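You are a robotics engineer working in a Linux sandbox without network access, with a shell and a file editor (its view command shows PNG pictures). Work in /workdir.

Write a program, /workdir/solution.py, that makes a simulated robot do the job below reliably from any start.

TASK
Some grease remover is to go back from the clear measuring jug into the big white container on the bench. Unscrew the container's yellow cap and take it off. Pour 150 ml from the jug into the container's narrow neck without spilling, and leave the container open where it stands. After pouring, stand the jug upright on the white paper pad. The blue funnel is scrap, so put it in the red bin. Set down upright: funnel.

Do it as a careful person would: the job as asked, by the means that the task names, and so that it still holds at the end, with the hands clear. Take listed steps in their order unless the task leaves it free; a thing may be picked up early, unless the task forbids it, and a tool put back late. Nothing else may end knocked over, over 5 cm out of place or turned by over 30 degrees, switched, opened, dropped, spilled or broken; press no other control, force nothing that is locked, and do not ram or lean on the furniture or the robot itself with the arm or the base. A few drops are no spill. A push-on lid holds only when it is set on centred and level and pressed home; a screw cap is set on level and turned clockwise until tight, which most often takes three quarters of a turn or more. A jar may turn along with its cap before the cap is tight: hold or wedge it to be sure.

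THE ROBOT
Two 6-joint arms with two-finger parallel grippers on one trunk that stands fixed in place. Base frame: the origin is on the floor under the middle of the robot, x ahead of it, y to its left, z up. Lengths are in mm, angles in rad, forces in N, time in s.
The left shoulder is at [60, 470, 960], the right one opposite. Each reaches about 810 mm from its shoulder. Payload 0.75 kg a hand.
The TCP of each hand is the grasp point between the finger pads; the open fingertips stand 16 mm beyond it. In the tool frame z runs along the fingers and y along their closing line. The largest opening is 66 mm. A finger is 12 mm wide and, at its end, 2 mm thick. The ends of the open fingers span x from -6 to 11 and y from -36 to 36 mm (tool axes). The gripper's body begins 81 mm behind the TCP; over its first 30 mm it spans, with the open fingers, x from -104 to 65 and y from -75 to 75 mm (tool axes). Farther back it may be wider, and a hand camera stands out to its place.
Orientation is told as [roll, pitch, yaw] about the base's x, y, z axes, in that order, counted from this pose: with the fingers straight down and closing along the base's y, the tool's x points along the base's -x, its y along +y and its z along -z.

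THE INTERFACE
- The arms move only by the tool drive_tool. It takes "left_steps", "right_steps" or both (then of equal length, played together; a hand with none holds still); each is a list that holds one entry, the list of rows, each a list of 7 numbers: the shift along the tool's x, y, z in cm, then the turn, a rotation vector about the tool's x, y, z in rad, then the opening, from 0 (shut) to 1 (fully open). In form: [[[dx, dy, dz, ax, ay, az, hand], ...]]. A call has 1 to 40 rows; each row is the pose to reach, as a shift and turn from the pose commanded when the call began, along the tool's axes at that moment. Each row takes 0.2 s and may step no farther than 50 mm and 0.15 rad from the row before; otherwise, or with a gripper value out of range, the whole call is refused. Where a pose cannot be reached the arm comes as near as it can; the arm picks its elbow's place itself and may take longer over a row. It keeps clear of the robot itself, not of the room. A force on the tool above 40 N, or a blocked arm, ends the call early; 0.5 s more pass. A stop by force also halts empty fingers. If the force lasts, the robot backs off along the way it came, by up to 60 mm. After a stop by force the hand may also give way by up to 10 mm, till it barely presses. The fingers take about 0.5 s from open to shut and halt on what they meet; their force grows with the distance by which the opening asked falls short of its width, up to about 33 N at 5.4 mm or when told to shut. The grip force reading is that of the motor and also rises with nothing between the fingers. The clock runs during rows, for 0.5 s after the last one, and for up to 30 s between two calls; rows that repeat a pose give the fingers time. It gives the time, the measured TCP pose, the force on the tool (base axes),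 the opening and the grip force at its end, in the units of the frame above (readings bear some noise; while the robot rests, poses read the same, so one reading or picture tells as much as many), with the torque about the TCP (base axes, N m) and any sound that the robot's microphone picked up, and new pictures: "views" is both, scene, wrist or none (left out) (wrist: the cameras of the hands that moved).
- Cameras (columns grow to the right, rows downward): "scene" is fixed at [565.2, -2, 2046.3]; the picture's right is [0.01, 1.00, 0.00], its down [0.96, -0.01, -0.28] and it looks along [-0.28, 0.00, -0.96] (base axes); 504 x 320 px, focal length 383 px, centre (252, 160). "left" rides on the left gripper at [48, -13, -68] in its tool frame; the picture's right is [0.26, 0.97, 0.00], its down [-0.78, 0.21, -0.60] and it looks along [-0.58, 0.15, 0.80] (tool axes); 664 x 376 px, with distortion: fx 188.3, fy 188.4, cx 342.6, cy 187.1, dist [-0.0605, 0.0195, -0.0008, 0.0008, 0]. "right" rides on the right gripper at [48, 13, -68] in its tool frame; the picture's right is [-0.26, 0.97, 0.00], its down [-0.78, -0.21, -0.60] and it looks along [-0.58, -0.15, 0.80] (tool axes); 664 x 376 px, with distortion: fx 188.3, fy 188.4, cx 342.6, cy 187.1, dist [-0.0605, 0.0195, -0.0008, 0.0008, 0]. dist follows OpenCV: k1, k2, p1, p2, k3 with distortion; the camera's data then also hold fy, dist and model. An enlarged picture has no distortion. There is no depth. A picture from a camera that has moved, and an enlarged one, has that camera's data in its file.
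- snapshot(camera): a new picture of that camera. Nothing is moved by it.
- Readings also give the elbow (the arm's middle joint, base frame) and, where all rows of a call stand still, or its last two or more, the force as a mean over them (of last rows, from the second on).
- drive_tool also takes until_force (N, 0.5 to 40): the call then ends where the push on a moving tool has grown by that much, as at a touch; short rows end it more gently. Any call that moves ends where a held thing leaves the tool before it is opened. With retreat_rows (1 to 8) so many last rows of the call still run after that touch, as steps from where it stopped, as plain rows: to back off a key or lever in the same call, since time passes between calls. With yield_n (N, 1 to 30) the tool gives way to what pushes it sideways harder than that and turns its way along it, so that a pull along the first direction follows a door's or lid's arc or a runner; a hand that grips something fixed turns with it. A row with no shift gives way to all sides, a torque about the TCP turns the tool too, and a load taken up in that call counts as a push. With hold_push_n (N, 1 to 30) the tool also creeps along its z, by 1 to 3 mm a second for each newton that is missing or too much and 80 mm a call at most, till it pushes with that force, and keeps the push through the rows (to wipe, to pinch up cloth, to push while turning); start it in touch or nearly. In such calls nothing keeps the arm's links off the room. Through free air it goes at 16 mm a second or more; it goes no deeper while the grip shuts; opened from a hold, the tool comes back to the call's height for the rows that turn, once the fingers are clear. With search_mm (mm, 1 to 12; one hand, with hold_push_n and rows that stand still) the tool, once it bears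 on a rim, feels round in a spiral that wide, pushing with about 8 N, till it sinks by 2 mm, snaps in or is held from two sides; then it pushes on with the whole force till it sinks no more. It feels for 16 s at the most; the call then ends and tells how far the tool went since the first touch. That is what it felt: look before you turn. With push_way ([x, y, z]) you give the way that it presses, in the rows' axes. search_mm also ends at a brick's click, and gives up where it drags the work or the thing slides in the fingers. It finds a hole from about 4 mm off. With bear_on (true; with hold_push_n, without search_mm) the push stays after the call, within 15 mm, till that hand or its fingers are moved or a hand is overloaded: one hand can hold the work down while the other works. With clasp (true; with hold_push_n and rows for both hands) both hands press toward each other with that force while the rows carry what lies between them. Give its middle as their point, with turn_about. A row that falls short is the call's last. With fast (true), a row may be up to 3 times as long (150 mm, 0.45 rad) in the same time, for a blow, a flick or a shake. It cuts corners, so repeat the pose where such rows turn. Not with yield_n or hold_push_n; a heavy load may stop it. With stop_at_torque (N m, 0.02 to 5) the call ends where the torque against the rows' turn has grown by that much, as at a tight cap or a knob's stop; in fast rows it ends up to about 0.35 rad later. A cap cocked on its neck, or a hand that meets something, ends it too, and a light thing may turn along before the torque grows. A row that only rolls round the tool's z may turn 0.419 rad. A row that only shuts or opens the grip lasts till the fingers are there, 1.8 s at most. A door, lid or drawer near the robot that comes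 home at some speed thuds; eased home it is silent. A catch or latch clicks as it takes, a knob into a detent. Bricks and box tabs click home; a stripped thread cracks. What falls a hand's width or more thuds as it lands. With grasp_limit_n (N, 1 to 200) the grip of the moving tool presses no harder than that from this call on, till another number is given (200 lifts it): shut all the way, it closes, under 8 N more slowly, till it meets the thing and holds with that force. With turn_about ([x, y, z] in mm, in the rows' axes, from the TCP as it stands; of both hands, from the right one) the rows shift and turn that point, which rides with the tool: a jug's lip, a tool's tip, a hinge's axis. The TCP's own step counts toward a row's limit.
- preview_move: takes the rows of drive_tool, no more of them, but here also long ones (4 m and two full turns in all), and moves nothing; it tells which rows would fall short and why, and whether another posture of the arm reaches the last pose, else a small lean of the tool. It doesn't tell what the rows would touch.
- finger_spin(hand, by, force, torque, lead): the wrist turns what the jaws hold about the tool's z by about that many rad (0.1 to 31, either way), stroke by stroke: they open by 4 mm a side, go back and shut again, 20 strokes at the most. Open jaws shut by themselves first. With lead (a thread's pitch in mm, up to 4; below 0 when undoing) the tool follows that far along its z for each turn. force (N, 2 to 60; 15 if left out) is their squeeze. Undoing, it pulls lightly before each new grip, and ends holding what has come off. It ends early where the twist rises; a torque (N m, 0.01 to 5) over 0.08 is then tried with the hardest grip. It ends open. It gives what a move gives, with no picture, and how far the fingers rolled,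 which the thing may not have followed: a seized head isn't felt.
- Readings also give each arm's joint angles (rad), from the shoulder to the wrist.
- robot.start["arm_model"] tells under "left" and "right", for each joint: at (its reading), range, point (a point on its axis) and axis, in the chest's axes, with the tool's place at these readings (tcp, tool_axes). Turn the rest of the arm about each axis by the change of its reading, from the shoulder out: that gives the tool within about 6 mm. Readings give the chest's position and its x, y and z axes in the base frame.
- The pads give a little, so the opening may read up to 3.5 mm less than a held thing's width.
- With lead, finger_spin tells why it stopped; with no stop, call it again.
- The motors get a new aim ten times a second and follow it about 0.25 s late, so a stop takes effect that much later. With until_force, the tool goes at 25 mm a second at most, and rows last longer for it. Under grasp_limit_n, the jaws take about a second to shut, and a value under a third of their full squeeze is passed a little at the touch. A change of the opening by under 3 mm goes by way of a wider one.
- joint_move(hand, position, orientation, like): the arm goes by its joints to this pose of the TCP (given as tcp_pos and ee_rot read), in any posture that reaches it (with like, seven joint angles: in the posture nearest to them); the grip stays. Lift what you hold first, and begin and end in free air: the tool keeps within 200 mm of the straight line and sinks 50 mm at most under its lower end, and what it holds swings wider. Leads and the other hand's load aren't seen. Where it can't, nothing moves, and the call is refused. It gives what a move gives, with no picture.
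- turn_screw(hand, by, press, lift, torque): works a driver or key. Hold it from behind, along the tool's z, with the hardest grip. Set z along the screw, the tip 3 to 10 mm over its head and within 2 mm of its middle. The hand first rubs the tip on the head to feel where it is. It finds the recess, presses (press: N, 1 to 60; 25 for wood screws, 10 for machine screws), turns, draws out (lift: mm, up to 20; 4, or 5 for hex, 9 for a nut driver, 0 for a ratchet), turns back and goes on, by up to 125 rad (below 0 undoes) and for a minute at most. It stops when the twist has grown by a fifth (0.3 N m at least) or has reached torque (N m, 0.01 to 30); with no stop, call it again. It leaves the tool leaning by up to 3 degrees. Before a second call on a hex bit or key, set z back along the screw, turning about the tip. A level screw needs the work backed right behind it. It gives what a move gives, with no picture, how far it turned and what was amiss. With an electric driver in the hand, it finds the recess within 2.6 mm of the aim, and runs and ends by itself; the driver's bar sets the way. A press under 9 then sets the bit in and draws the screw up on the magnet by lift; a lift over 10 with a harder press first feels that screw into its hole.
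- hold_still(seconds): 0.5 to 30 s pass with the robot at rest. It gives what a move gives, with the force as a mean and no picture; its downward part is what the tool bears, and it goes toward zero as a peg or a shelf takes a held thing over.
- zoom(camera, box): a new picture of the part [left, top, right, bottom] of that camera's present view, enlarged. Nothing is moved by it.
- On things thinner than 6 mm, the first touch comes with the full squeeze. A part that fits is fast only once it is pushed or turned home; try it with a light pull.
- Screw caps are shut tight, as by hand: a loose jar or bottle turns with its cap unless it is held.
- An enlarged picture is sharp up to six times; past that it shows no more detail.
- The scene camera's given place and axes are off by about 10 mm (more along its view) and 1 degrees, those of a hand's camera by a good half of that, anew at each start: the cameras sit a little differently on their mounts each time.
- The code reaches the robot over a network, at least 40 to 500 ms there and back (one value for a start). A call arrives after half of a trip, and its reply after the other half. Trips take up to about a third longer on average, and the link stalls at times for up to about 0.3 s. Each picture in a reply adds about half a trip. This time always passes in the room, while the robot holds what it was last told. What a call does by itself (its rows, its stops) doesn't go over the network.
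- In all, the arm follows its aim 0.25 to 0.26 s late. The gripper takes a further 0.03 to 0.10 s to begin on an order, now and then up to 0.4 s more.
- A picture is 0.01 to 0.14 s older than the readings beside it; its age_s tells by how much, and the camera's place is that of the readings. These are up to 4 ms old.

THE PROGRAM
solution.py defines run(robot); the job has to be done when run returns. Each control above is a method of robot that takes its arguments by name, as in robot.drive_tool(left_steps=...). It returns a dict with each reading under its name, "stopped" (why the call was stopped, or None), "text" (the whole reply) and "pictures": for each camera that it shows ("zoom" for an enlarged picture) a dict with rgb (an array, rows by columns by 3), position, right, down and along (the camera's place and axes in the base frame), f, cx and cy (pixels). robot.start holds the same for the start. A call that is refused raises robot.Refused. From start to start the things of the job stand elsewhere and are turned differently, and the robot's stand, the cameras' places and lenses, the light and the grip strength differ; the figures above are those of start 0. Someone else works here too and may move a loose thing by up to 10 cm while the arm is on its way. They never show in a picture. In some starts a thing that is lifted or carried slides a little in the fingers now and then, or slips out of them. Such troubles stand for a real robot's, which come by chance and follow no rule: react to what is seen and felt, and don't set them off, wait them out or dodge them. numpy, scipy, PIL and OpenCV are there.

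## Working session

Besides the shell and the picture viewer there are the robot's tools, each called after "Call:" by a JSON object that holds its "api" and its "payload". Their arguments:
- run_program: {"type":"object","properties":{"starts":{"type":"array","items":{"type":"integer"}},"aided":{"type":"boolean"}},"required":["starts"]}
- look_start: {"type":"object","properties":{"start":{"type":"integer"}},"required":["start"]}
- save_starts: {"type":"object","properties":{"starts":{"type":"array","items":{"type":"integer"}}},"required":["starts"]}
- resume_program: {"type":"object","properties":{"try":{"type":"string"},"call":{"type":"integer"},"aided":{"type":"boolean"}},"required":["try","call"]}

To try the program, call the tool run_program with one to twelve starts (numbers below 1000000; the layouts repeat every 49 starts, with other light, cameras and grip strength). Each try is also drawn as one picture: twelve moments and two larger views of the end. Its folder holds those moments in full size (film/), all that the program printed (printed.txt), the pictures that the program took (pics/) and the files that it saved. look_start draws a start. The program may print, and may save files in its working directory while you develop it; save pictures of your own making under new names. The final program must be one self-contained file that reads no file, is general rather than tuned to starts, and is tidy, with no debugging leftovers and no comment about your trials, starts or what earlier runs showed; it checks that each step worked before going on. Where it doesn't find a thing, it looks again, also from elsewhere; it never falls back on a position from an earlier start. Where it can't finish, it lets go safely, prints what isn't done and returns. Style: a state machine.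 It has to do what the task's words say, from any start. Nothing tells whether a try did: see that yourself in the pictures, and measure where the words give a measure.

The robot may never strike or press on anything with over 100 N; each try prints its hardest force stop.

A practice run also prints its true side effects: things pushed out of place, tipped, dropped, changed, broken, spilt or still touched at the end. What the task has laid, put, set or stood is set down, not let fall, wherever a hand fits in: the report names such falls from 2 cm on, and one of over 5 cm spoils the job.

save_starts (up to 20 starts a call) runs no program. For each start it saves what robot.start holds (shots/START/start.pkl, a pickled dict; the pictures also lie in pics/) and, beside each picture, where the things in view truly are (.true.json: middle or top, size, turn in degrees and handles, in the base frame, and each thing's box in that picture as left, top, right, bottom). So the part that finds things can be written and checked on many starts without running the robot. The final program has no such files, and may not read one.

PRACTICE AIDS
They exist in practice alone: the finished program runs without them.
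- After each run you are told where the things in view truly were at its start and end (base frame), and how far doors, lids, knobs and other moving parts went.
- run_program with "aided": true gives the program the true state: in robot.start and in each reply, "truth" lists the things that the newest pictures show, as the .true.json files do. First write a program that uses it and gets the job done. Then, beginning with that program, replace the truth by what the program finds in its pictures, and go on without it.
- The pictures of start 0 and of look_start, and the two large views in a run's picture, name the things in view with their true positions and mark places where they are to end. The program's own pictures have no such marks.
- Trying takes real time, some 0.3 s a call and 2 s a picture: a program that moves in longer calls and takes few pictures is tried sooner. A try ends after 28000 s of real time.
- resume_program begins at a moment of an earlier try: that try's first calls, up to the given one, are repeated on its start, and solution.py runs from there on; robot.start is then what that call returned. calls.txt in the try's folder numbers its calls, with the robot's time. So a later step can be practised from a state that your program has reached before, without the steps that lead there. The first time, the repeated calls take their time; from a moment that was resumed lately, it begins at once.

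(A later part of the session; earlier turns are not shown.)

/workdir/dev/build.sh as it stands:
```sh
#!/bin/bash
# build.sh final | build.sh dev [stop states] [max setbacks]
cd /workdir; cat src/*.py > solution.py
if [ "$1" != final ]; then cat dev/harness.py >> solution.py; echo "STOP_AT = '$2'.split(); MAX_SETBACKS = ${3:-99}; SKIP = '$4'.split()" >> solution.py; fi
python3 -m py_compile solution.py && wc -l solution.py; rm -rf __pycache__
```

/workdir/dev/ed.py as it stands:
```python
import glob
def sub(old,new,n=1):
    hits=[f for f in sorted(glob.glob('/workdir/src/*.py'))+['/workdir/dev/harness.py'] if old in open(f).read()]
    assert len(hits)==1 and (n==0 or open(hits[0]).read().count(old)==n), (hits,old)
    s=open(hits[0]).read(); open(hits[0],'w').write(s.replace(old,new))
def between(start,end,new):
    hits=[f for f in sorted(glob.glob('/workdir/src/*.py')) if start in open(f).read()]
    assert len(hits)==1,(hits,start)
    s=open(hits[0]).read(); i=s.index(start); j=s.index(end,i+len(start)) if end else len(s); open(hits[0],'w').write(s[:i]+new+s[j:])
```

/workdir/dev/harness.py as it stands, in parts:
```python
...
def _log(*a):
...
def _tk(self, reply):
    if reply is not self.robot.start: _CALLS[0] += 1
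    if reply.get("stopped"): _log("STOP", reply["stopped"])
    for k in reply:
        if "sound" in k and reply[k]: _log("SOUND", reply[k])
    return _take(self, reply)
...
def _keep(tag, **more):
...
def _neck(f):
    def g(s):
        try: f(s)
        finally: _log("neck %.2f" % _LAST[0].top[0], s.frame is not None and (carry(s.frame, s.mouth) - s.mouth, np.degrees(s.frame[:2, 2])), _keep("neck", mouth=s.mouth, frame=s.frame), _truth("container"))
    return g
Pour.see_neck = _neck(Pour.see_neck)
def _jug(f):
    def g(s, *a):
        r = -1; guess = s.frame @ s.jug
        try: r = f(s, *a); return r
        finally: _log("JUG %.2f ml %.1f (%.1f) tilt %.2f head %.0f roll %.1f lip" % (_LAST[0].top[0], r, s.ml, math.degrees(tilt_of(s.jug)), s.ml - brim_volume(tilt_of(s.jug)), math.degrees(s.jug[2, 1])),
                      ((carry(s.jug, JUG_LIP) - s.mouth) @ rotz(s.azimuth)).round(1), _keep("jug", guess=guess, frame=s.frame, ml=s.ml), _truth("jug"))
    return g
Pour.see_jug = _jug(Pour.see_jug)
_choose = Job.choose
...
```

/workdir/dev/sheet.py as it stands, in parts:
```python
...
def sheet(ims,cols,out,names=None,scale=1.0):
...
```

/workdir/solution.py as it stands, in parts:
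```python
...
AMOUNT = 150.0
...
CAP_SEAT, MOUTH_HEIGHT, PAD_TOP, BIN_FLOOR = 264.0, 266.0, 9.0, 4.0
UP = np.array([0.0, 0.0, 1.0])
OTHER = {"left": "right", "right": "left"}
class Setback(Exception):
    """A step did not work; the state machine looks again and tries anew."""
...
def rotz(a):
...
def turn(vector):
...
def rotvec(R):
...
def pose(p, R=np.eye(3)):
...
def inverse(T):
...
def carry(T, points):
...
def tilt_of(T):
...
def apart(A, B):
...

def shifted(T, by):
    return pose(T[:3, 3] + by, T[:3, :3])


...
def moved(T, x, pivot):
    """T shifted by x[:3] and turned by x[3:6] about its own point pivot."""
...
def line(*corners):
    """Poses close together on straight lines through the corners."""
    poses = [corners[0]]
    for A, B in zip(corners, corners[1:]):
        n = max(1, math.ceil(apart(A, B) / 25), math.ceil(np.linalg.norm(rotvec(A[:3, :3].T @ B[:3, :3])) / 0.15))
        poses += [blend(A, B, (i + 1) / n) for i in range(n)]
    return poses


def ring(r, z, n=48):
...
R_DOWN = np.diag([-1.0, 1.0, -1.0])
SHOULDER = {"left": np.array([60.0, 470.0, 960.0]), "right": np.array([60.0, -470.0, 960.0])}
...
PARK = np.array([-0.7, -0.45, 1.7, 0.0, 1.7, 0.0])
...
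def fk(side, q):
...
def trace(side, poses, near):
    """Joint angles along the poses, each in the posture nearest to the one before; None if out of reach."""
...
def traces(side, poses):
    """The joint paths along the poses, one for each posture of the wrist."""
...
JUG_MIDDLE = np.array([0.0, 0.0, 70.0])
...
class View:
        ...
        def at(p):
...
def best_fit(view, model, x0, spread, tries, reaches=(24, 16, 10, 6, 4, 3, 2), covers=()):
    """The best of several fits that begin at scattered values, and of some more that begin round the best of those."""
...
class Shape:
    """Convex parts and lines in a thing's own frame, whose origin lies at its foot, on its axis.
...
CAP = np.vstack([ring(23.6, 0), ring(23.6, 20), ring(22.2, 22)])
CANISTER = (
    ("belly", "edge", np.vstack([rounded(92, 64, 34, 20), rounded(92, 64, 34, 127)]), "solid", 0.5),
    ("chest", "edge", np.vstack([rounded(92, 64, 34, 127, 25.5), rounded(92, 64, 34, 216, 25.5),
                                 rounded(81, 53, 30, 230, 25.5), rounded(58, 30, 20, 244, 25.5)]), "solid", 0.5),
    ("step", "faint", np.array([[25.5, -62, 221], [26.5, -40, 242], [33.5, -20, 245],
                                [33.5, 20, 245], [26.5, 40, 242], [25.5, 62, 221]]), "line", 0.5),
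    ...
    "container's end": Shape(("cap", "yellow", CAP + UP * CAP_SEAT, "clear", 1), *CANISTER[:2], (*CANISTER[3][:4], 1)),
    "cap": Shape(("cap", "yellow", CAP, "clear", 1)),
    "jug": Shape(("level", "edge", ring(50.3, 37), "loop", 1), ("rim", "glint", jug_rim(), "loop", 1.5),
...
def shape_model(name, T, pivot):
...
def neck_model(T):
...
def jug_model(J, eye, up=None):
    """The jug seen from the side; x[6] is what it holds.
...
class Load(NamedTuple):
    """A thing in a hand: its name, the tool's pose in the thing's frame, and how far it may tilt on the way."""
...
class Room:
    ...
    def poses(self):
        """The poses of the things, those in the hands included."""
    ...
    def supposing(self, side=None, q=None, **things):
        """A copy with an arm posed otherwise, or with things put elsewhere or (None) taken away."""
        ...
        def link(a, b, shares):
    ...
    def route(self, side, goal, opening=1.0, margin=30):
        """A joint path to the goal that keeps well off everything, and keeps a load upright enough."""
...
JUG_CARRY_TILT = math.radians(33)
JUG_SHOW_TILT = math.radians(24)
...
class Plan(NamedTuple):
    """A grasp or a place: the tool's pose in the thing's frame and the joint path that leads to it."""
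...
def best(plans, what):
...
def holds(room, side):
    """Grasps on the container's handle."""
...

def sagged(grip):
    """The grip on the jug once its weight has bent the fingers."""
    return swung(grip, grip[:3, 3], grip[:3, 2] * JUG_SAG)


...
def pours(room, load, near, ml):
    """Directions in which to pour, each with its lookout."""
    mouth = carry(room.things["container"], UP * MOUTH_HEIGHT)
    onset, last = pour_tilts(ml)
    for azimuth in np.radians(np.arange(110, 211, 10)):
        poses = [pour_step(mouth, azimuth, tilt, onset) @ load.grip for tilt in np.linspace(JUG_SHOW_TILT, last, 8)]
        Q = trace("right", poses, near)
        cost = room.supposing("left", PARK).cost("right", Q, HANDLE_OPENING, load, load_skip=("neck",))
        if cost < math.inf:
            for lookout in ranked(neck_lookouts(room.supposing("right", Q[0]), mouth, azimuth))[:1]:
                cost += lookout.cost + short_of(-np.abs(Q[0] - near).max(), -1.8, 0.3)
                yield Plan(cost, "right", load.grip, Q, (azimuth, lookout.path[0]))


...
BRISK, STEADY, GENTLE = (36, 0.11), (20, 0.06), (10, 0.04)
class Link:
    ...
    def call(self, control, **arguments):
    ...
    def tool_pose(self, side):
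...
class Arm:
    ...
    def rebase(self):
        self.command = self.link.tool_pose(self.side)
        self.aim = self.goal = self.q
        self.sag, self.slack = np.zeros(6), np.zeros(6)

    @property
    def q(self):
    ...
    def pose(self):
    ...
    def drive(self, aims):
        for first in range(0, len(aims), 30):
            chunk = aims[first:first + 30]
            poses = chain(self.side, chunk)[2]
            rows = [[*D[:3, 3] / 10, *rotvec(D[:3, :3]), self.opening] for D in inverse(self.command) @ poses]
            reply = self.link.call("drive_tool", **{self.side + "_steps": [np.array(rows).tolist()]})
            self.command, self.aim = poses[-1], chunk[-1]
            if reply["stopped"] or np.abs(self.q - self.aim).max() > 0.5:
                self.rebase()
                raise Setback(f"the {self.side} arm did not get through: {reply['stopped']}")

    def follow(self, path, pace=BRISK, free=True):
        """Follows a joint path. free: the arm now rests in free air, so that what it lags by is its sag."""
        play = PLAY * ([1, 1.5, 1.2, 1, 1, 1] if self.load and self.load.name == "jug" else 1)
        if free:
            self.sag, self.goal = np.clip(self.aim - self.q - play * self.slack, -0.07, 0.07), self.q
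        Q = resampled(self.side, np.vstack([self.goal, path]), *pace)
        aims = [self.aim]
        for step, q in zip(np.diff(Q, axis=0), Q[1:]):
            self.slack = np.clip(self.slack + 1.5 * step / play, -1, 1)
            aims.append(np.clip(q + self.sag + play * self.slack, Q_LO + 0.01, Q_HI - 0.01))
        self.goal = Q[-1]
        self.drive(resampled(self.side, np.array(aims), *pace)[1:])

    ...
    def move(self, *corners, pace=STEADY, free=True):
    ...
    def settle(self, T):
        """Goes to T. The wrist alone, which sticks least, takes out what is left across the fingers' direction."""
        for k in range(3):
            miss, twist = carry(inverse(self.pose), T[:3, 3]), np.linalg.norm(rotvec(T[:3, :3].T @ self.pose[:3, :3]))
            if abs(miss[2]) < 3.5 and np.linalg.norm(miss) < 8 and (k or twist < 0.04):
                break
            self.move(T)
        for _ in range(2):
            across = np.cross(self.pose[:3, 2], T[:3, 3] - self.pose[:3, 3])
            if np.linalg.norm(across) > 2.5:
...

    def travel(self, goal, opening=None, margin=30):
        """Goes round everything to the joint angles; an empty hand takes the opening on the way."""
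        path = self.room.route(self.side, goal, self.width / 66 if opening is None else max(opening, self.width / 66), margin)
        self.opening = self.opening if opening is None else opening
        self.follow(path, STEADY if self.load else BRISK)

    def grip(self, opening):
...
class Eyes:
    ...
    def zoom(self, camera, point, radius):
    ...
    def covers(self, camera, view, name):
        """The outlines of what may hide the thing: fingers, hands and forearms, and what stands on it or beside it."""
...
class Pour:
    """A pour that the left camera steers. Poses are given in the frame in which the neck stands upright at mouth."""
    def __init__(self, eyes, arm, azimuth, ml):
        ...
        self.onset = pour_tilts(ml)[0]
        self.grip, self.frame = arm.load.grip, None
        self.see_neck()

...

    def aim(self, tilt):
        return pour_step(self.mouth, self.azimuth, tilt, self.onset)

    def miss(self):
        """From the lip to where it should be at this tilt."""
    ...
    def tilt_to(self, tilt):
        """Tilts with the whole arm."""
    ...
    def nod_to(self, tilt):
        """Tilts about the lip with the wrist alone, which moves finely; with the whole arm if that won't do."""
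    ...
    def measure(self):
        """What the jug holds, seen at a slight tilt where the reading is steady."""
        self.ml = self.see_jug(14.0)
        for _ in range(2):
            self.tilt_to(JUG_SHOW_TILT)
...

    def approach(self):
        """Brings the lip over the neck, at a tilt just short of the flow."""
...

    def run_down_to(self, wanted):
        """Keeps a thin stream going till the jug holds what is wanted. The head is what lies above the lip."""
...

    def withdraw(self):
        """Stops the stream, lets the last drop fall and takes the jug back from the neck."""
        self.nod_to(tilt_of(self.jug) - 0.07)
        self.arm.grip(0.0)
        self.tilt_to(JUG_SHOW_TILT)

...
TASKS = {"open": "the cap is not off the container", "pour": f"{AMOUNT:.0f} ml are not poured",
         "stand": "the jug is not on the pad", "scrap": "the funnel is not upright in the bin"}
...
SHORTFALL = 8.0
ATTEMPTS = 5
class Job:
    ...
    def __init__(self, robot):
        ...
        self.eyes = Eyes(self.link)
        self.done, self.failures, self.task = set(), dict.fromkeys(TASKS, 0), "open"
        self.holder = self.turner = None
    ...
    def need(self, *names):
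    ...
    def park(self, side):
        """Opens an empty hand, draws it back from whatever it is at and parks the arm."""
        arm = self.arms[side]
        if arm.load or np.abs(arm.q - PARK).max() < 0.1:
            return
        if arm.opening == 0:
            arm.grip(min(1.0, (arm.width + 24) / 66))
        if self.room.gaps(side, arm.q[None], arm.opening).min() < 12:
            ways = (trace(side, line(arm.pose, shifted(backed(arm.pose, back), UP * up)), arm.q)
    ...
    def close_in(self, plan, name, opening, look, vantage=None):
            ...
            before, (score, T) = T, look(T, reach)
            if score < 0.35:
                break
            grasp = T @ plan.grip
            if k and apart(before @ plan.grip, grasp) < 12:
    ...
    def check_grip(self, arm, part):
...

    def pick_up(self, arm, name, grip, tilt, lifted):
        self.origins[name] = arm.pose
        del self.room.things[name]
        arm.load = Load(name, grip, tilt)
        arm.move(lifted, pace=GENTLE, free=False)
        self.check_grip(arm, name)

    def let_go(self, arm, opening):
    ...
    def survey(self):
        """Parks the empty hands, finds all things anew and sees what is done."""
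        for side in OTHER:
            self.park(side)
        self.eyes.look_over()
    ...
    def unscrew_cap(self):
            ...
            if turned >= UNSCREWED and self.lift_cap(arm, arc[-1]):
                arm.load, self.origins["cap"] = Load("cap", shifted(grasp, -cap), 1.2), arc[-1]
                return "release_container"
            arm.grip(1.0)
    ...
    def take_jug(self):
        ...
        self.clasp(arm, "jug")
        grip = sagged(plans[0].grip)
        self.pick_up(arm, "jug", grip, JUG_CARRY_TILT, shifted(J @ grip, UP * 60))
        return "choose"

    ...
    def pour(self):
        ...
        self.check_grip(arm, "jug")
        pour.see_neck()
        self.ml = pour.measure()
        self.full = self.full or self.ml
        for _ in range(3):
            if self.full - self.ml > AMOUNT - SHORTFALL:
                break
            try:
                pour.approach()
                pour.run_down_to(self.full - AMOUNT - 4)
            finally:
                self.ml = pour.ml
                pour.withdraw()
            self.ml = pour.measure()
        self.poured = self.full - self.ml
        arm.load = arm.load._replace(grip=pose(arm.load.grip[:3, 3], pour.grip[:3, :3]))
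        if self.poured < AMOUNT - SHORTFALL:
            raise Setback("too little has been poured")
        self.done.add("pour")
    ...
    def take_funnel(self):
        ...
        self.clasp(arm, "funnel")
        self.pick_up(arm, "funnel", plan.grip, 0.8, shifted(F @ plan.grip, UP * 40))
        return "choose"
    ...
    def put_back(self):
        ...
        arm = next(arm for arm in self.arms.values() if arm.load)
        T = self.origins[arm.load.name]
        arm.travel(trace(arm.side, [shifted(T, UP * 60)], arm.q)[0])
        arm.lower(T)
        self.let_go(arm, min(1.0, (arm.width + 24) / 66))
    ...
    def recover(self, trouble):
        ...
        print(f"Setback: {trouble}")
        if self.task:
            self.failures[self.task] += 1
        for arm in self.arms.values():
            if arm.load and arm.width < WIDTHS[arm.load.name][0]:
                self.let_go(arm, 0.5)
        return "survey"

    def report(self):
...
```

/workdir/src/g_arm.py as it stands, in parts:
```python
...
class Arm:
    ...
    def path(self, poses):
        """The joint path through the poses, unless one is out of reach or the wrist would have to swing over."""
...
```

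View /workdir/pics/sheet.png

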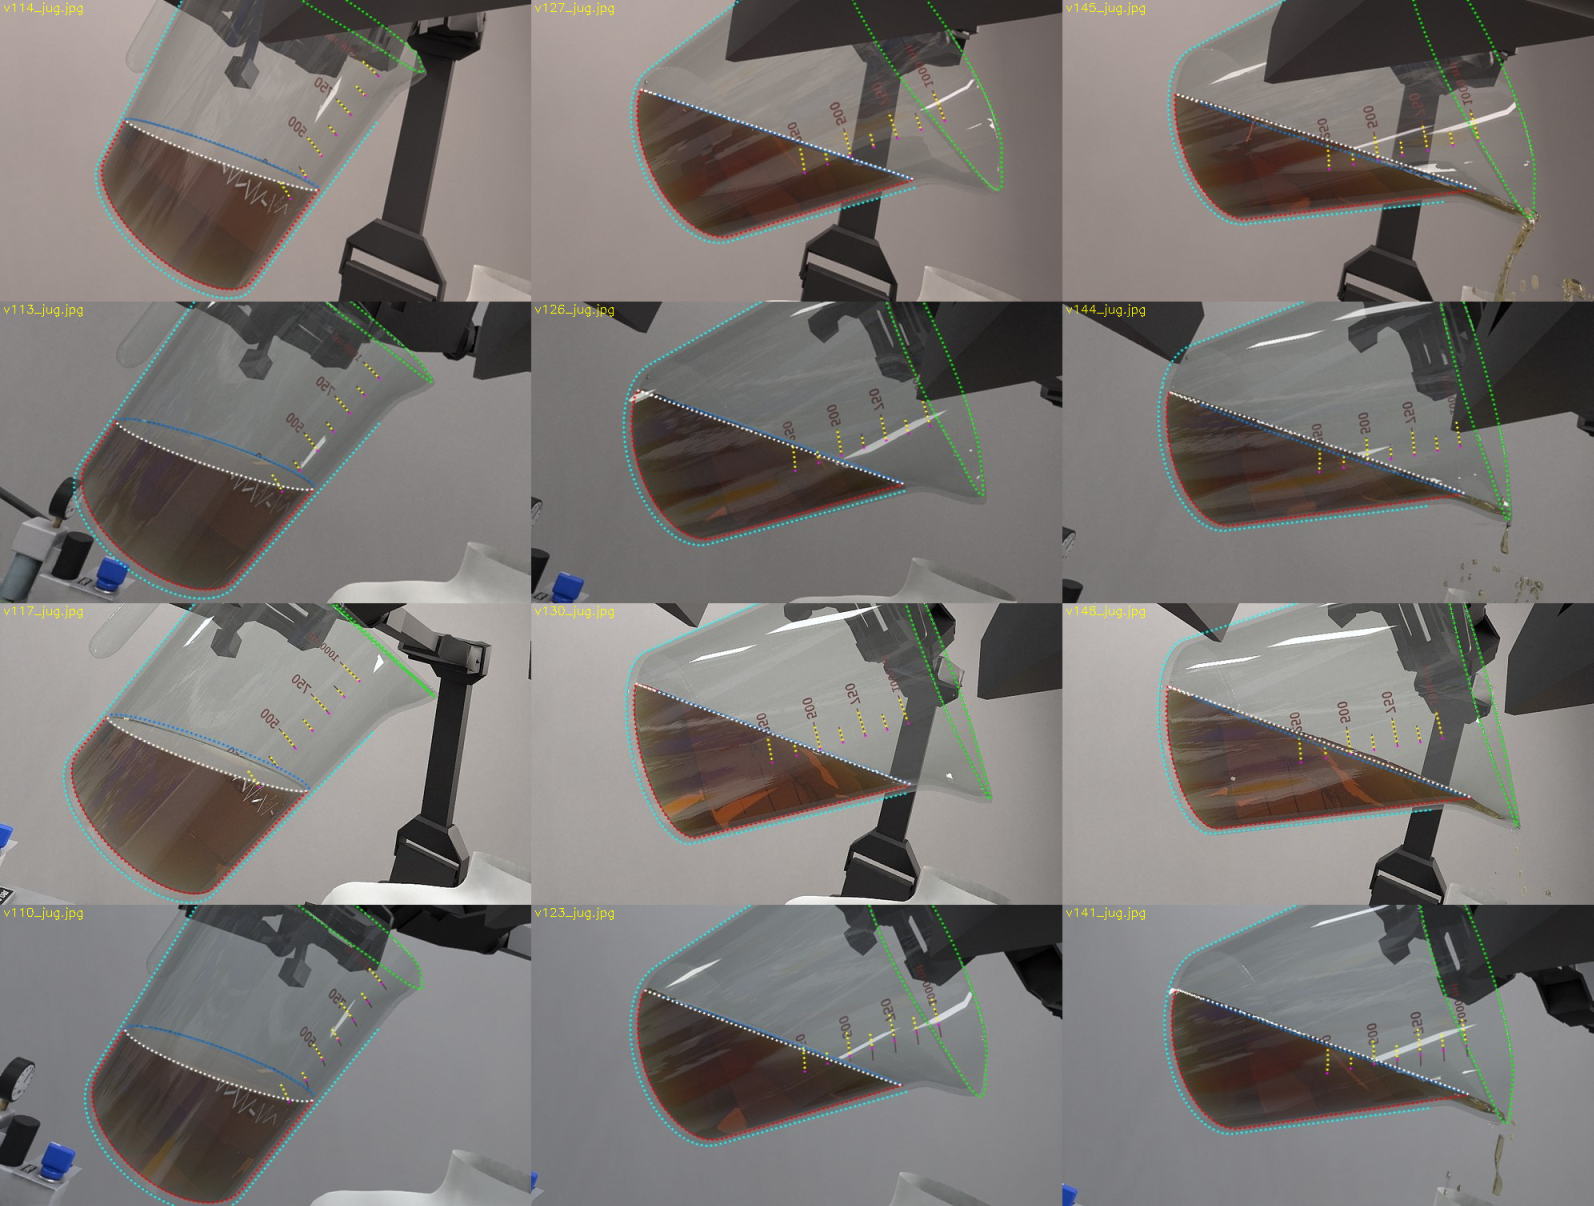

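```bash
cd /workdir; ls runs/032_start26/pics | sed -n '120,140p'; grep -n "zoom" runs/032_start26/calls.txt | sed -n '40,50p'; sed -n '129,134p' runs/032_start26/calls.txt | cut -c1-200
```

```text
168_zoom.png
169_zoom.json
169_zoom.png
171_zoom.json
171_zoom.png
172_zoom.json
172_zoom.png
174_zoom.json
174_zoom.png
176_zoom.json
176_zoom.png
178_scene.json
178_scene.png
179_zoom.json
179_zoom.png
180_zoom.json
180_zoom.png
181_zoom.json
181_zoom.png
182_zoom.json
182_zoom.png
116:116 207.6 s zoom
118:118 211.6 s zoom
120:120 218.9 s zoom
122:122 221.0 s zoom
130:130 236.7 s zoom
131:131 238.2 s zoom
133:133 243.2 s zoom
134:134 243.5 s zoom
137:137 253.0 s zoom
138:138 254.7 s zoom
139:139 255.1 s zoom
129 236.6 s drive_tool
130 236.7 s zoom
131 238.2 s zoom
132 243.1 s drive_tool
133 243.2 s zoom
134 243.5 s zoom
```

```bash
cd /workdir; python3 - <<'E'
import cv2,glob,sys
sys.path.insert(0,'dev')
from sheet import sheet
fs=[(26,130),(26,144),(30,105),(30,135),(7,96),(7,123),(1,108),(3,106),(5,104)]
ims=[cv2.rotate(cv2.imread(f'runs/032_start{s}/pics/{n:03d}_zoom.png'),cv2.ROTATE_180) for s,n in fs]
sheet(ims,3,'pics/sheet.png',[str(f) for f in fs],0.8)
E
cat runs/032_start26/pics/130_zoom.json
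```

```text
[ WARN:0@0.010] global loadsave.cpp:275 findDecoder imread_('runs/032_start26/pics/130_zoom.png'): can't open/read file: check file path/integrity
[ WARN:0@0.010] global loadsave.cpp:275 findDecoder imread_('runs/032_start26/pics/144_zoom.png'): can't open/read file: check file path/integrity
[ WARN:0@0.011] global loadsave.cpp:275 findDecoder imread_('runs/032_start30/pics/105_zoom.png'): can't open/read file: check file path/integrity
[ WARN:0@0.017] global loadsave.cpp:275 findDecoder imread_('runs/032_start7/pics/096_zoom.png'): can't open/read file: check file path/integrity
[ WARN:0@0.027] global loadsave.cpp:275 findDecoder imread_('runs/032_start1/pics/108_zoom.png'): can't open/read file: check file path/integrity
[ WARN:0@0.028] global loadsave.cpp:275 findDecoder imread_('runs/032_start3/pics/106_zoom.png'): can't open/read file: check file path/integrity
[ WARN:0@0.028] global loadsave.cpp:275 findDecoder imread_('runs/032_start5/pics/104_zoom.png'): can't open/read file: check file path/integrity
Traceback (most recent call last):
  File "<stdin>", line 6, in <module>
  File "/workdir/dev/sheet.py", line 6, in sheet
    H=max(i.shape[0] for i in ims); W=max(i.shape[1] for i in ims)
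  File "/workdir/dev/sheet.py", line 6, in <genexpr>
    H=max(i.shape[0] for i in ims); W=max(i.shape[1] for i in ims)
          ^^^^^^^
AttributeError: 'NoneType' object has no attribute 'shape'
cat: runs/032_start26/pics/130_zoom.json: No such file or directory
```

View /workdir/pics/sheet.png

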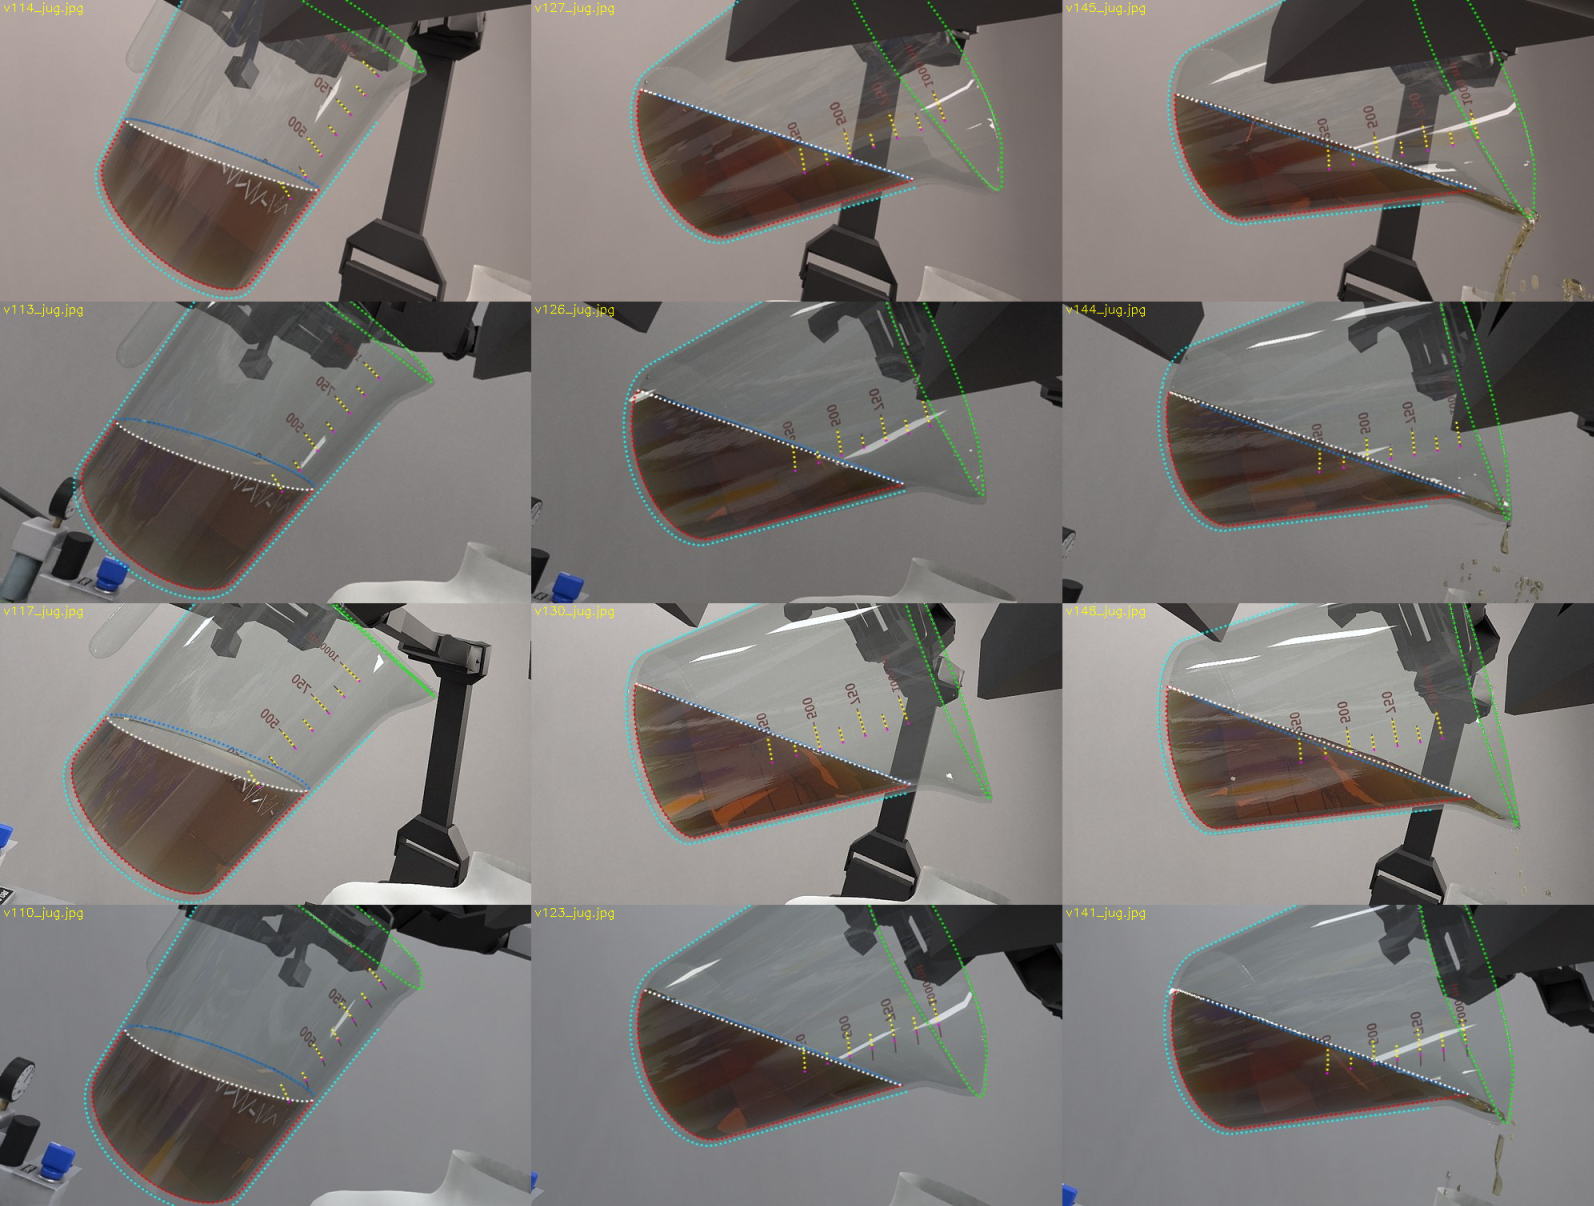

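```bash
cd /workdir; grep -rh "reach" runs/*/printed.txt runs/*/calls.txt 2>/dev/null | cut -c1-260 | sed -E 's/[0-9]+(\.[0-9]+)?/N/g' | sort | uniq -c | sort -rn | head -8; cat runs/033_start0/printed.txt | cut -c1-250 | head -30
```

```text
      1 #N take_jug: the right arm can't reach that far
      1 #N stand_jug: the right arm can't reach that far
jm dq 0.70 dt 1.6 err [-0.002  0.024 -0.002  0.003  0.007 -0.003] None fk [-0.025  0.346  0.198] [-0.002 -0.001 -0.001] []
jm dq 1.51 dt 2.7 err [-0.002 -0.001  0.013 -0.024  0.002  0.017] None fk [0.455 0.101 0.334] [0.    0.    0.002] []
jm dq 0.40 dt 1.4 err [ 0.     0.001  0.011  0.021  0.012 -0.021] None fk [-0.452 -0.304  0.044] [ 0.002 -0.001  0.   ] []
jm dq 0.29 dt 1.3 err [ 0.     0.001  0.009 -0.071 -0.004  0.064] None fk [-0.135 -0.304 -0.078] [ 0.002 -0.001  0.001] []
jm dq 0.24 dt 1.3 err [-0.002  0.001  0.009  0.171  0.008 -0.173] None fk [ 0.386  0.474 -0.073] [-0.001  0.     0.001] []
jm dq 0.17 dt 1.2 err [-0.002  0.001  0.009  0.002 -0.005 -0.002] None fk [0.009 0.545 0.085] [-0.002 -0.     0.003] []
rows 7 min 0.029 err [-0.004 -0.001  0.017 -0.009  0.008  0.01 ] []
rows 4 min 0.0 err [ 0.005  0.034  0.     0.011 -0.01  -0.009] []
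rows 7 min 0.023 err [-0.002  0.002  0.013 -0.019  0.002  0.019] []
rows 11 min 0.012 err [ 0.005  0.032  0.002 -0.01  -0.006  0.007] []
rows 8 min 0.013 err [-0.004 -0.003  0.018 -0.014  0.006  0.019] []
rows 4 min 0.013 err [ 0.007  0.032 -0.001 -0.035 -0.012  0.037] []
rows 8 min 0.02 err [-0.006  0.001  0.013  0.007  0.005 -0.009] []
rows 11 min 0.0 err [ 0.002  0.034 -0.001 -0.026 -0.001  0.024] []
rows 8 min 0.026 err [-0.006 -0.001  0.015  0.007  0.011 -0.006] []
rows 5 min 0.019 err [ 0.002  0.036 -0.003 -0.026 -0.003  0.028] []
rows 8 min 0.026 err [-0.004 -0.001  0.018 -0.021  0.008  0.021] []
rows 12 min 0.006 err [ 0.007  0.034 -0.001 -0.035 -0.012  0.033] []
rows 6 min 0.01 err [-0.001  0.032  0.004 -0.077  0.006  0.08 ] []
the right arm did not get through: None
rows 10 min 0.012 err [ 0.001  0.031  0.    -0.956 -0.006  0.956] []
rows 6 min 0.053 err [ 0.002  0.001  0.002  0.124 -0.013 -0.133] []
rows 6 min 0.01 err [-0.011  0.001 -0.001  0.282  0.021 -0.29 ] []
rows 10 min 0.012 err [-0.01  -0.002  0.    -0.226  0.01   0.225] []
rows 15 min 0.041 err [-0.002 -0.004  0.007  0.126 -0.008 -0.122] []
rows 16 min 0.01 err [-0.008 -0.006  0.002  0.174  0.025 -0.177] []
the right arm did not get through: None
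rows 10 min 0.012 err [-0.01  -0.006  0.004 -0.568  0.012  0.565] []
rows 16 min 0.052 err [ 0.007 -0.008  0.006  0.042 -0.02  -0.037] []
```

```bash
cd /workdir; cat > /tmp/e.py <<'E'
exec(open('/workdir/dev/ed.py').read())
# ---- arm: sync, judge by pose
sub('''        self.command = self.link.tool_pose(self.side)
        self.aim = self.goal = self.q
        self.sag, self.slack = np.zeros(6), np.zeros(6)
''','''        self.command, self.exact = self.link.tool_pose(self.side), False
        self.aim = self.goal = self.q
        self.sag, self.slack = np.zeros(6), np.zeros(6)

    def synchronise(self):
        """A move by the joints makes the commanded pose known exactly, which rows that pass a straight wrist need."""
        T, self.exact = fk(self.side, self.aim), True
        self.link.call("joint_move", hand=self.side, position=T[:3, 3].tolist(), like=np.insert(self.aim, 2, 0).tolist(),
                       orientation=Rotation.from_matrix(T[:3, :3] @ R_DOWN).as_euler("xyz").tolist())
        self.command = T
''')
sub('''            if reply["stopped"] or np.abs(self.q - self.aim).max() > 0.5:
                self.rebase()
                raise Setback(f"the {self.side} arm did not get through: {reply['stopped']}")
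''','''            astray = apart(self.pose, self.command) > 75 or twist(self.pose, self.command) > 0.22 or "out of reach" in reply["text"]
            if reply["stopped"] or astray:
                self.rebase()
                raise Setback(f"the {self.side} arm did not get through: {reply['stopped'] or 'it fell short'}")
''')
sub('''def shifted(T, by):''','''def twist(A, B):
    return float(np.linalg.norm(rotvec(A[:3, :3].T @ B[:3, :3])))


def shifted(T, by):''')
sub('''math.ceil(np.linalg.norm(rotvec(A[:3, :3].T @ B[:3, :3])) / 0.15))''','''math.ceil(twist(A, B) / 0.15))''')
sub('''            miss, twist = carry(inverse(self.pose), T[:3, 3]), np.linalg.norm(rotvec(T[:3, :3].T @ self.pose[:3, :3]))
            if abs(miss[2]) < 3.5 and np.linalg.norm(miss) < 8 and (k or twist < 0.04):''','''            miss = carry(inverse(self.pose), T[:3, 3])
            if abs(miss[2]) < 3.5 and np.linalg.norm(miss) < 8 and (k or twist(self.pose, T) < 0.04):''')
sub('''            self.sag, self.goal = np.clip(self.aim - self.q - play * self.slack, -0.07, 0.07), self.q
''','''            lag = self.aim - self.q - play * self.slack
            if abs(self.q[4]) < 0.2:  # the two rolls of a straight wrist share one axis
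                lag[[3, 5]] = lag[[3, 5]].mean()
            self.sag, self.goal = np.clip(lag, -0.07, 0.07), self.q
''')
sub('''        path = self.room.route(self.side, goal,''','''        if not self.exact:
            self.synchronise()
        path = self.room.route(self.side, goal,''')
# ---- shapes
sub('''    "cap": Shape(("cap", "yellow", CAP, "clear", 1)),''','''    "container's top": Shape(("mouth", "edge", ring(21, MOUTH_HEIGHT), "loop", 1),
                             ("neck", "edge", np.vstack([ring(21, MOUTH_HEIGHT), ring(21.5, 252)]), "solid", 1),
                             ("flare", "edge", np.vstack([ring(21.5, 252), ring(32, 238)]), "solid", 0.2), *CANISTER[1:]),
    "cap": Shape(("cap", "yellow", CAP, "clear", 1)),''')
# ---- pour
between('''        self.grip, self.frame = arm.load.grip, None''','''    def aim(self, tilt):''','''        self.grip = arm.load.grip
        self.frame = self.see_container()
        self.see_neck(7.0, 0.025)

    @property
    def jug(self):
        return self.arm.pose @ inverse(self.grip)

    @property
    def clock(self):
        return self.eyes.link.readings["clock"]

    def see_container(self):
        """A first frame, from the container's top. Most of the error is a turn of the camera, so the fit turns about it."""
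        C = self.eyes.room.things["container"]
        view = self.eyes.zoom("left", self.mouth, 110)
        pivot = carry(inverse(C), view.p)
        score, x = best_fit(view, shape_model("container's top", C, pivot), np.zeros(7), [12, 12, 12, 0.055, 0.055, 0.055, 0], 80,
                            (40, 24, 16, 10, 6, 4, 3, 2), self.eyes.covers("left", view, "container"))
        if score < 0.3:
            raise Setback("the container is not where it was")
        seen = moved(C, x, pivot)
        return pose(carry(seen, UP * MOUTH_HEIGHT), turn(np.cross(UP, seen[:3, 2]))) @ pose(-self.mouth)

    def see_neck(self, reach=3.0, sway=0.0):
        """Sets the frame right by the neck, whose rim also shows what is upright."""
        N = self.frame @ pose(self.mouth)
        view = self.eyes.zoom("left", N[:3, 3], 45)
        score, x = best_fit(view, neck_model(N), np.zeros(6), [reach] * 3 + [sway, sway, 0], round(3 * reach), (16, 10, 6, 4, 3, 2))
        self.frame = moved(N, x, np.zeros(3)) @ pose(-self.mouth)
        if score < 0.6 or tilt_of(self.frame) > 0.16:
            raise Setback("the neck is not where it was")

    def see_jug(self, reach=4.0):
        """Measures how the jug lies in the hand; gives what it holds."""
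        guess = self.frame @ self.jug
        for reach in (reach, 20.0):
            view = self.eyes.zoom("left", carry(guess, [-25, 0, 65]), 70 + 1.5 * reach)
            score, x = best_fit(view, jug_model(guess, view.p, self.frame[:3, 2]), [0] * 6 + [self.ml],
                                [reach] * 3 + [reach / 180] * 3 + [30], round(reach ** 2 / 6),
                                (40, 24, 16, 10, 10, 6, 6, 4, 3, 2)[(reach < 5) + (reach < 10):], self.eyes.covers("left", view, "jug"))
            if score > 0.5:
                self.grip = inverse(inverse(self.frame) @ moved(guess, x, JUG_MIDDLE)) @ self.arm.pose
                return x[6]
        raise Setback("the jug does not show in the hand")

''')
between('''        self.ml = self.see_jug(14.0)''','''    def approach(self):''','''        readings = []
        for _ in range(7):
            self.tilt_to(JUG_SHOW_TILT)
            readings.append(self.see_jug(6.0))
            if len(readings) >= 3 and np.ptp(readings[-3:]) < 8:
                break
        expected, self.ml = self.ml, float(np.median(readings[-3:]))
        if abs(self.ml - expected) > 45:
            self.ml = (self.ml + expected) / 2
            raise Setback("the level is not what it should be")

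''')
between('''        pour.see_neck()
        self.ml = pour.measure()''','''        if self.poured < AMOUNT - SHORTFALL:
            raise''','''        try:
            pour.see_neck()
            pour.see_jug(20.0)
            pour.measure()
            self.full = self.full or pour.ml
            for _ in range(3):
                if self.full - pour.ml < AMOUNT - SHORTFALL:
                    pour.dispense(self.full - AMOUNT - 4)
                    pour.measure()
        finally:
            self.ml, self.poured = pour.ml, (self.full or pour.ml) - pour.ml
            arm.load = arm.load._replace(grip=pose(arm.load.grip[:3, 3], pour.grip[:3, :3]))
''')
between('''    def withdraw(self):''','''        self.nod_to(tilt_of(self.jug) - 0.07)''','''    def dispense(self, wanted):
        """Pours; then, whatever happens, stops the stream, lets the last drop fall and takes the jug back from the neck."""
        try:
            self.approach()
            self.run_down_to(wanted)
        finally:
''')
sub('''        self.nod_to(tilt_of(self.jug) - 0.07)
        self.arm.grip(0.0)
        self.tilt_to(JUG_SHOW_TILT)''','''            self.nod_to(tilt_of(self.jug) - 0.07)
            self.arm.grip(0.0)
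            self.tilt_to(JUG_SHOW_TILT)''')
sub('''        Q = trace("right", poses, near)
        cost = room.supposing("left", PARK)''','''        Q = trace("right", [shifted(poses[0], UP * 20)] + poses, near)
        cost = room.supposing("left", PARK)''')
# ---- near look threshold
sub('''            if score < 0.35:
                break
            grasp''','''            if score < (0.22 if k and vantage is not None else 0.35):
                break
            grasp''')
# ---- waiting places, put back, limits
sub('''def sagged(grip):''','''def waiting_places(room, side):
    """Poses in which a hand holds its load level, off to its own side, where it hides nothing from above."""
    load = room.loads[side]
    for x, yaw in itertools.product((320, 400, 480), np.radians(np.arange(0, 360, 20))):
        T = rotz(yaw) @ load.grip[:3, :3]
        for Q in traces(side, [pose([x, 1.2 * SHOULDER[side][1], 1120], T)]):
            yield Plan(room.cost(side, Q, 0.5, load, precise=False) + np.abs(Q[0] - room.joints[side]).max(), side, load.grip, Q)


def sagged(grip):''')
sub('''        T = rotz(yaw) @ load.grip[:3, :3]
        for Q in traces(side, [pose([x, 1.2 * SHOULDER[side][1], 1120], T)]):''','''        for Q in traces(side, [pose([x, 1.2 * SHOULDER[side][1], 1120], rotz(yaw) @ load.grip[:3, :3])]):''')
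sub('''        """Opens an empty hand, draws it back from whatever it is at and parks the arm."""
        arm = self.arms[side]
        if arm.load or np.abs(arm.q - PARK).max() < 0.1:
            return
        if arm.opening == 0:
            arm.grip(min(1.0, (arm.width + 24) / 66))
''','''        """Takes an arm out of the way. An empty hand first opens and draws back from whatever it is at."""
        arm = self.arms[side]
        if arm.load:
            arm.travel(best(waiting_places(self.room, side), "hold the load aside").path[0])
            return
        if np.abs(arm.q - PARK).max() < 0.1:
            return
        if arm.opening == 0:
            arm.grip(min(1.0, (arm.width + 24) / 66))
''')
sub('''        """Parks the empty hands, finds all things anew and sees what is done."""
        for side in OTHER:
''','''        """Parks the arms, the empty one first, finds all things anew and sees what is done."""
        for side in sorted(OTHER, key=lambda side: bool(self.room.loads[side])):
''')
sub('''        self.origins[name] = arm.pose
        del self.room.things[name]
''','''        self.origins[name] = lifted @ inverse(grip)
        del self.room.things[name]
''')
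sub('''                arm.load, self.origins["cap"] = Load("cap", shifted(grasp, -cap), 1.2), arc[-1]
''','''                arm.load = Load("cap", shifted(grasp, -cap), 1.2)
                self.origins["cap"] = arc[-1] @ inverse(arm.load.grip)
''')
sub('''    def pick_up(self, arm, name, grip, tilt, lifted):
        self.origins[name] = lifted @ inverse(grip)
        del self.room.things[name]
        arm.load = Load(name, grip, tilt)
        arm.move(lifted, pace=GENTLE, free=False)
        self.check_grip(arm, name)
''','''    def pick_up(self, arm, load, T, height):
        """Lifts the thing that stands at T."""
        del self.room.things[load.name]
        arm.load, self.origins[load.name] = load, T
        arm.move(shifted(T @ load.grip, UP * height), pace=GENTLE, free=False)
        self.check_grip(arm, load.name)
''')
sub('''        grip = sagged(plans[0].grip)
        self.pick_up(arm, "jug", grip, JUG_CARRY_TILT, shifted(J @ grip, UP * 60))
''','''        self.pick_up(arm, Load("jug", sagged(plans[0].grip), JUG_CARRY_TILT), J, 60)
''')
sub('''self.pick_up(arm, "funnel", plan.grip, 0.8, shifted(F @ plan.grip, UP * 40))''','''self.pick_up(arm, Load("funnel", plan.grip, 0.8), F, 40)''')
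sub('''        T = self.origins[arm.load.name]
        arm.travel(trace(arm.side, [shifted(T, UP * 60)], arm.q)[0])
''','''        T = self.origins[arm.load.name] @ arm.load.grip
        paths = traces(arm.side, line(shifted(T, UP * 60), T))
        arm.travel(best((Plan(np.abs(Q[0] - arm.q).max(), arm.side, T, Q) for Q in paths), "put the load back").path[0])
''')
sub('''        if self.task:
            self.failures[self.task] += 1
''','''        self.failures[self.task] += 1
''')
sub('''self.done, self.failures, self.task = set(), dict.fromkeys(TASKS, 0), "open"''','''self.done, self.failures, self.task = set(), dict.fromkeys([*TASKS, None], 0), "open"''')
sub('''                self.let_go(arm, 0.5)
        return "survey"
''','''                self.let_go(arm, 0.5)
        return "survey" if self.failures[self.task] < 2 * ATTEMPTS else "end"
''')
# harness
sub('''    def g(s):
        try: f(s)
        finally: _log("neck %.2f" % _LAST[0].top[0], s.frame is not None and (carry(s.frame, s.mouth) - s.mouth, np.degrees(s.frame[:2, 2])),''','''    def g(s, *a):
        try: f(s, *a)
        finally: _log("neck %.2f" % _LAST[0].top[0], carry(s.frame, s.mouth) - s.mouth, np.degrees(s.frame[:2, 2]),''')
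sub('''Pour.see_neck = _neck(Pour.see_neck)
''','''Pour.see_neck = _neck(Pour.see_neck)
def _top(f):
    def g(s):
        F = np.eye(4)
        try: F = f(s); return F
        finally: _log("top %.2f" % _LAST[0].top[0], carry(F, s.mouth) - s.mouth, np.degrees(F[:2, 2]), _keep("top", guess=s.eyes.room.things["container"]))
    return g
Pour.see_container = _top(Pour.see_container)
''')
sub('''    for k in reply:
        if "sound"''','''    if "reach" in reply.get("text", "") and reply is not self.robot.start: _log("TEXT", [l for l in reply["text"].split("\\n") if "reach" in l])
    for k in reply:
        if "sound"''')
E
python3 /tmp/e.py && dev/build.sh dev "" 4 ""; python3 -m pyflakes solution.py 2>/dev/null | head; du -sh runs; df -h /workdir | tail -1
```

```text
2012 solution.py
2.9G	runs
/dev/vda        252G  4.5G   77G   6% /
```

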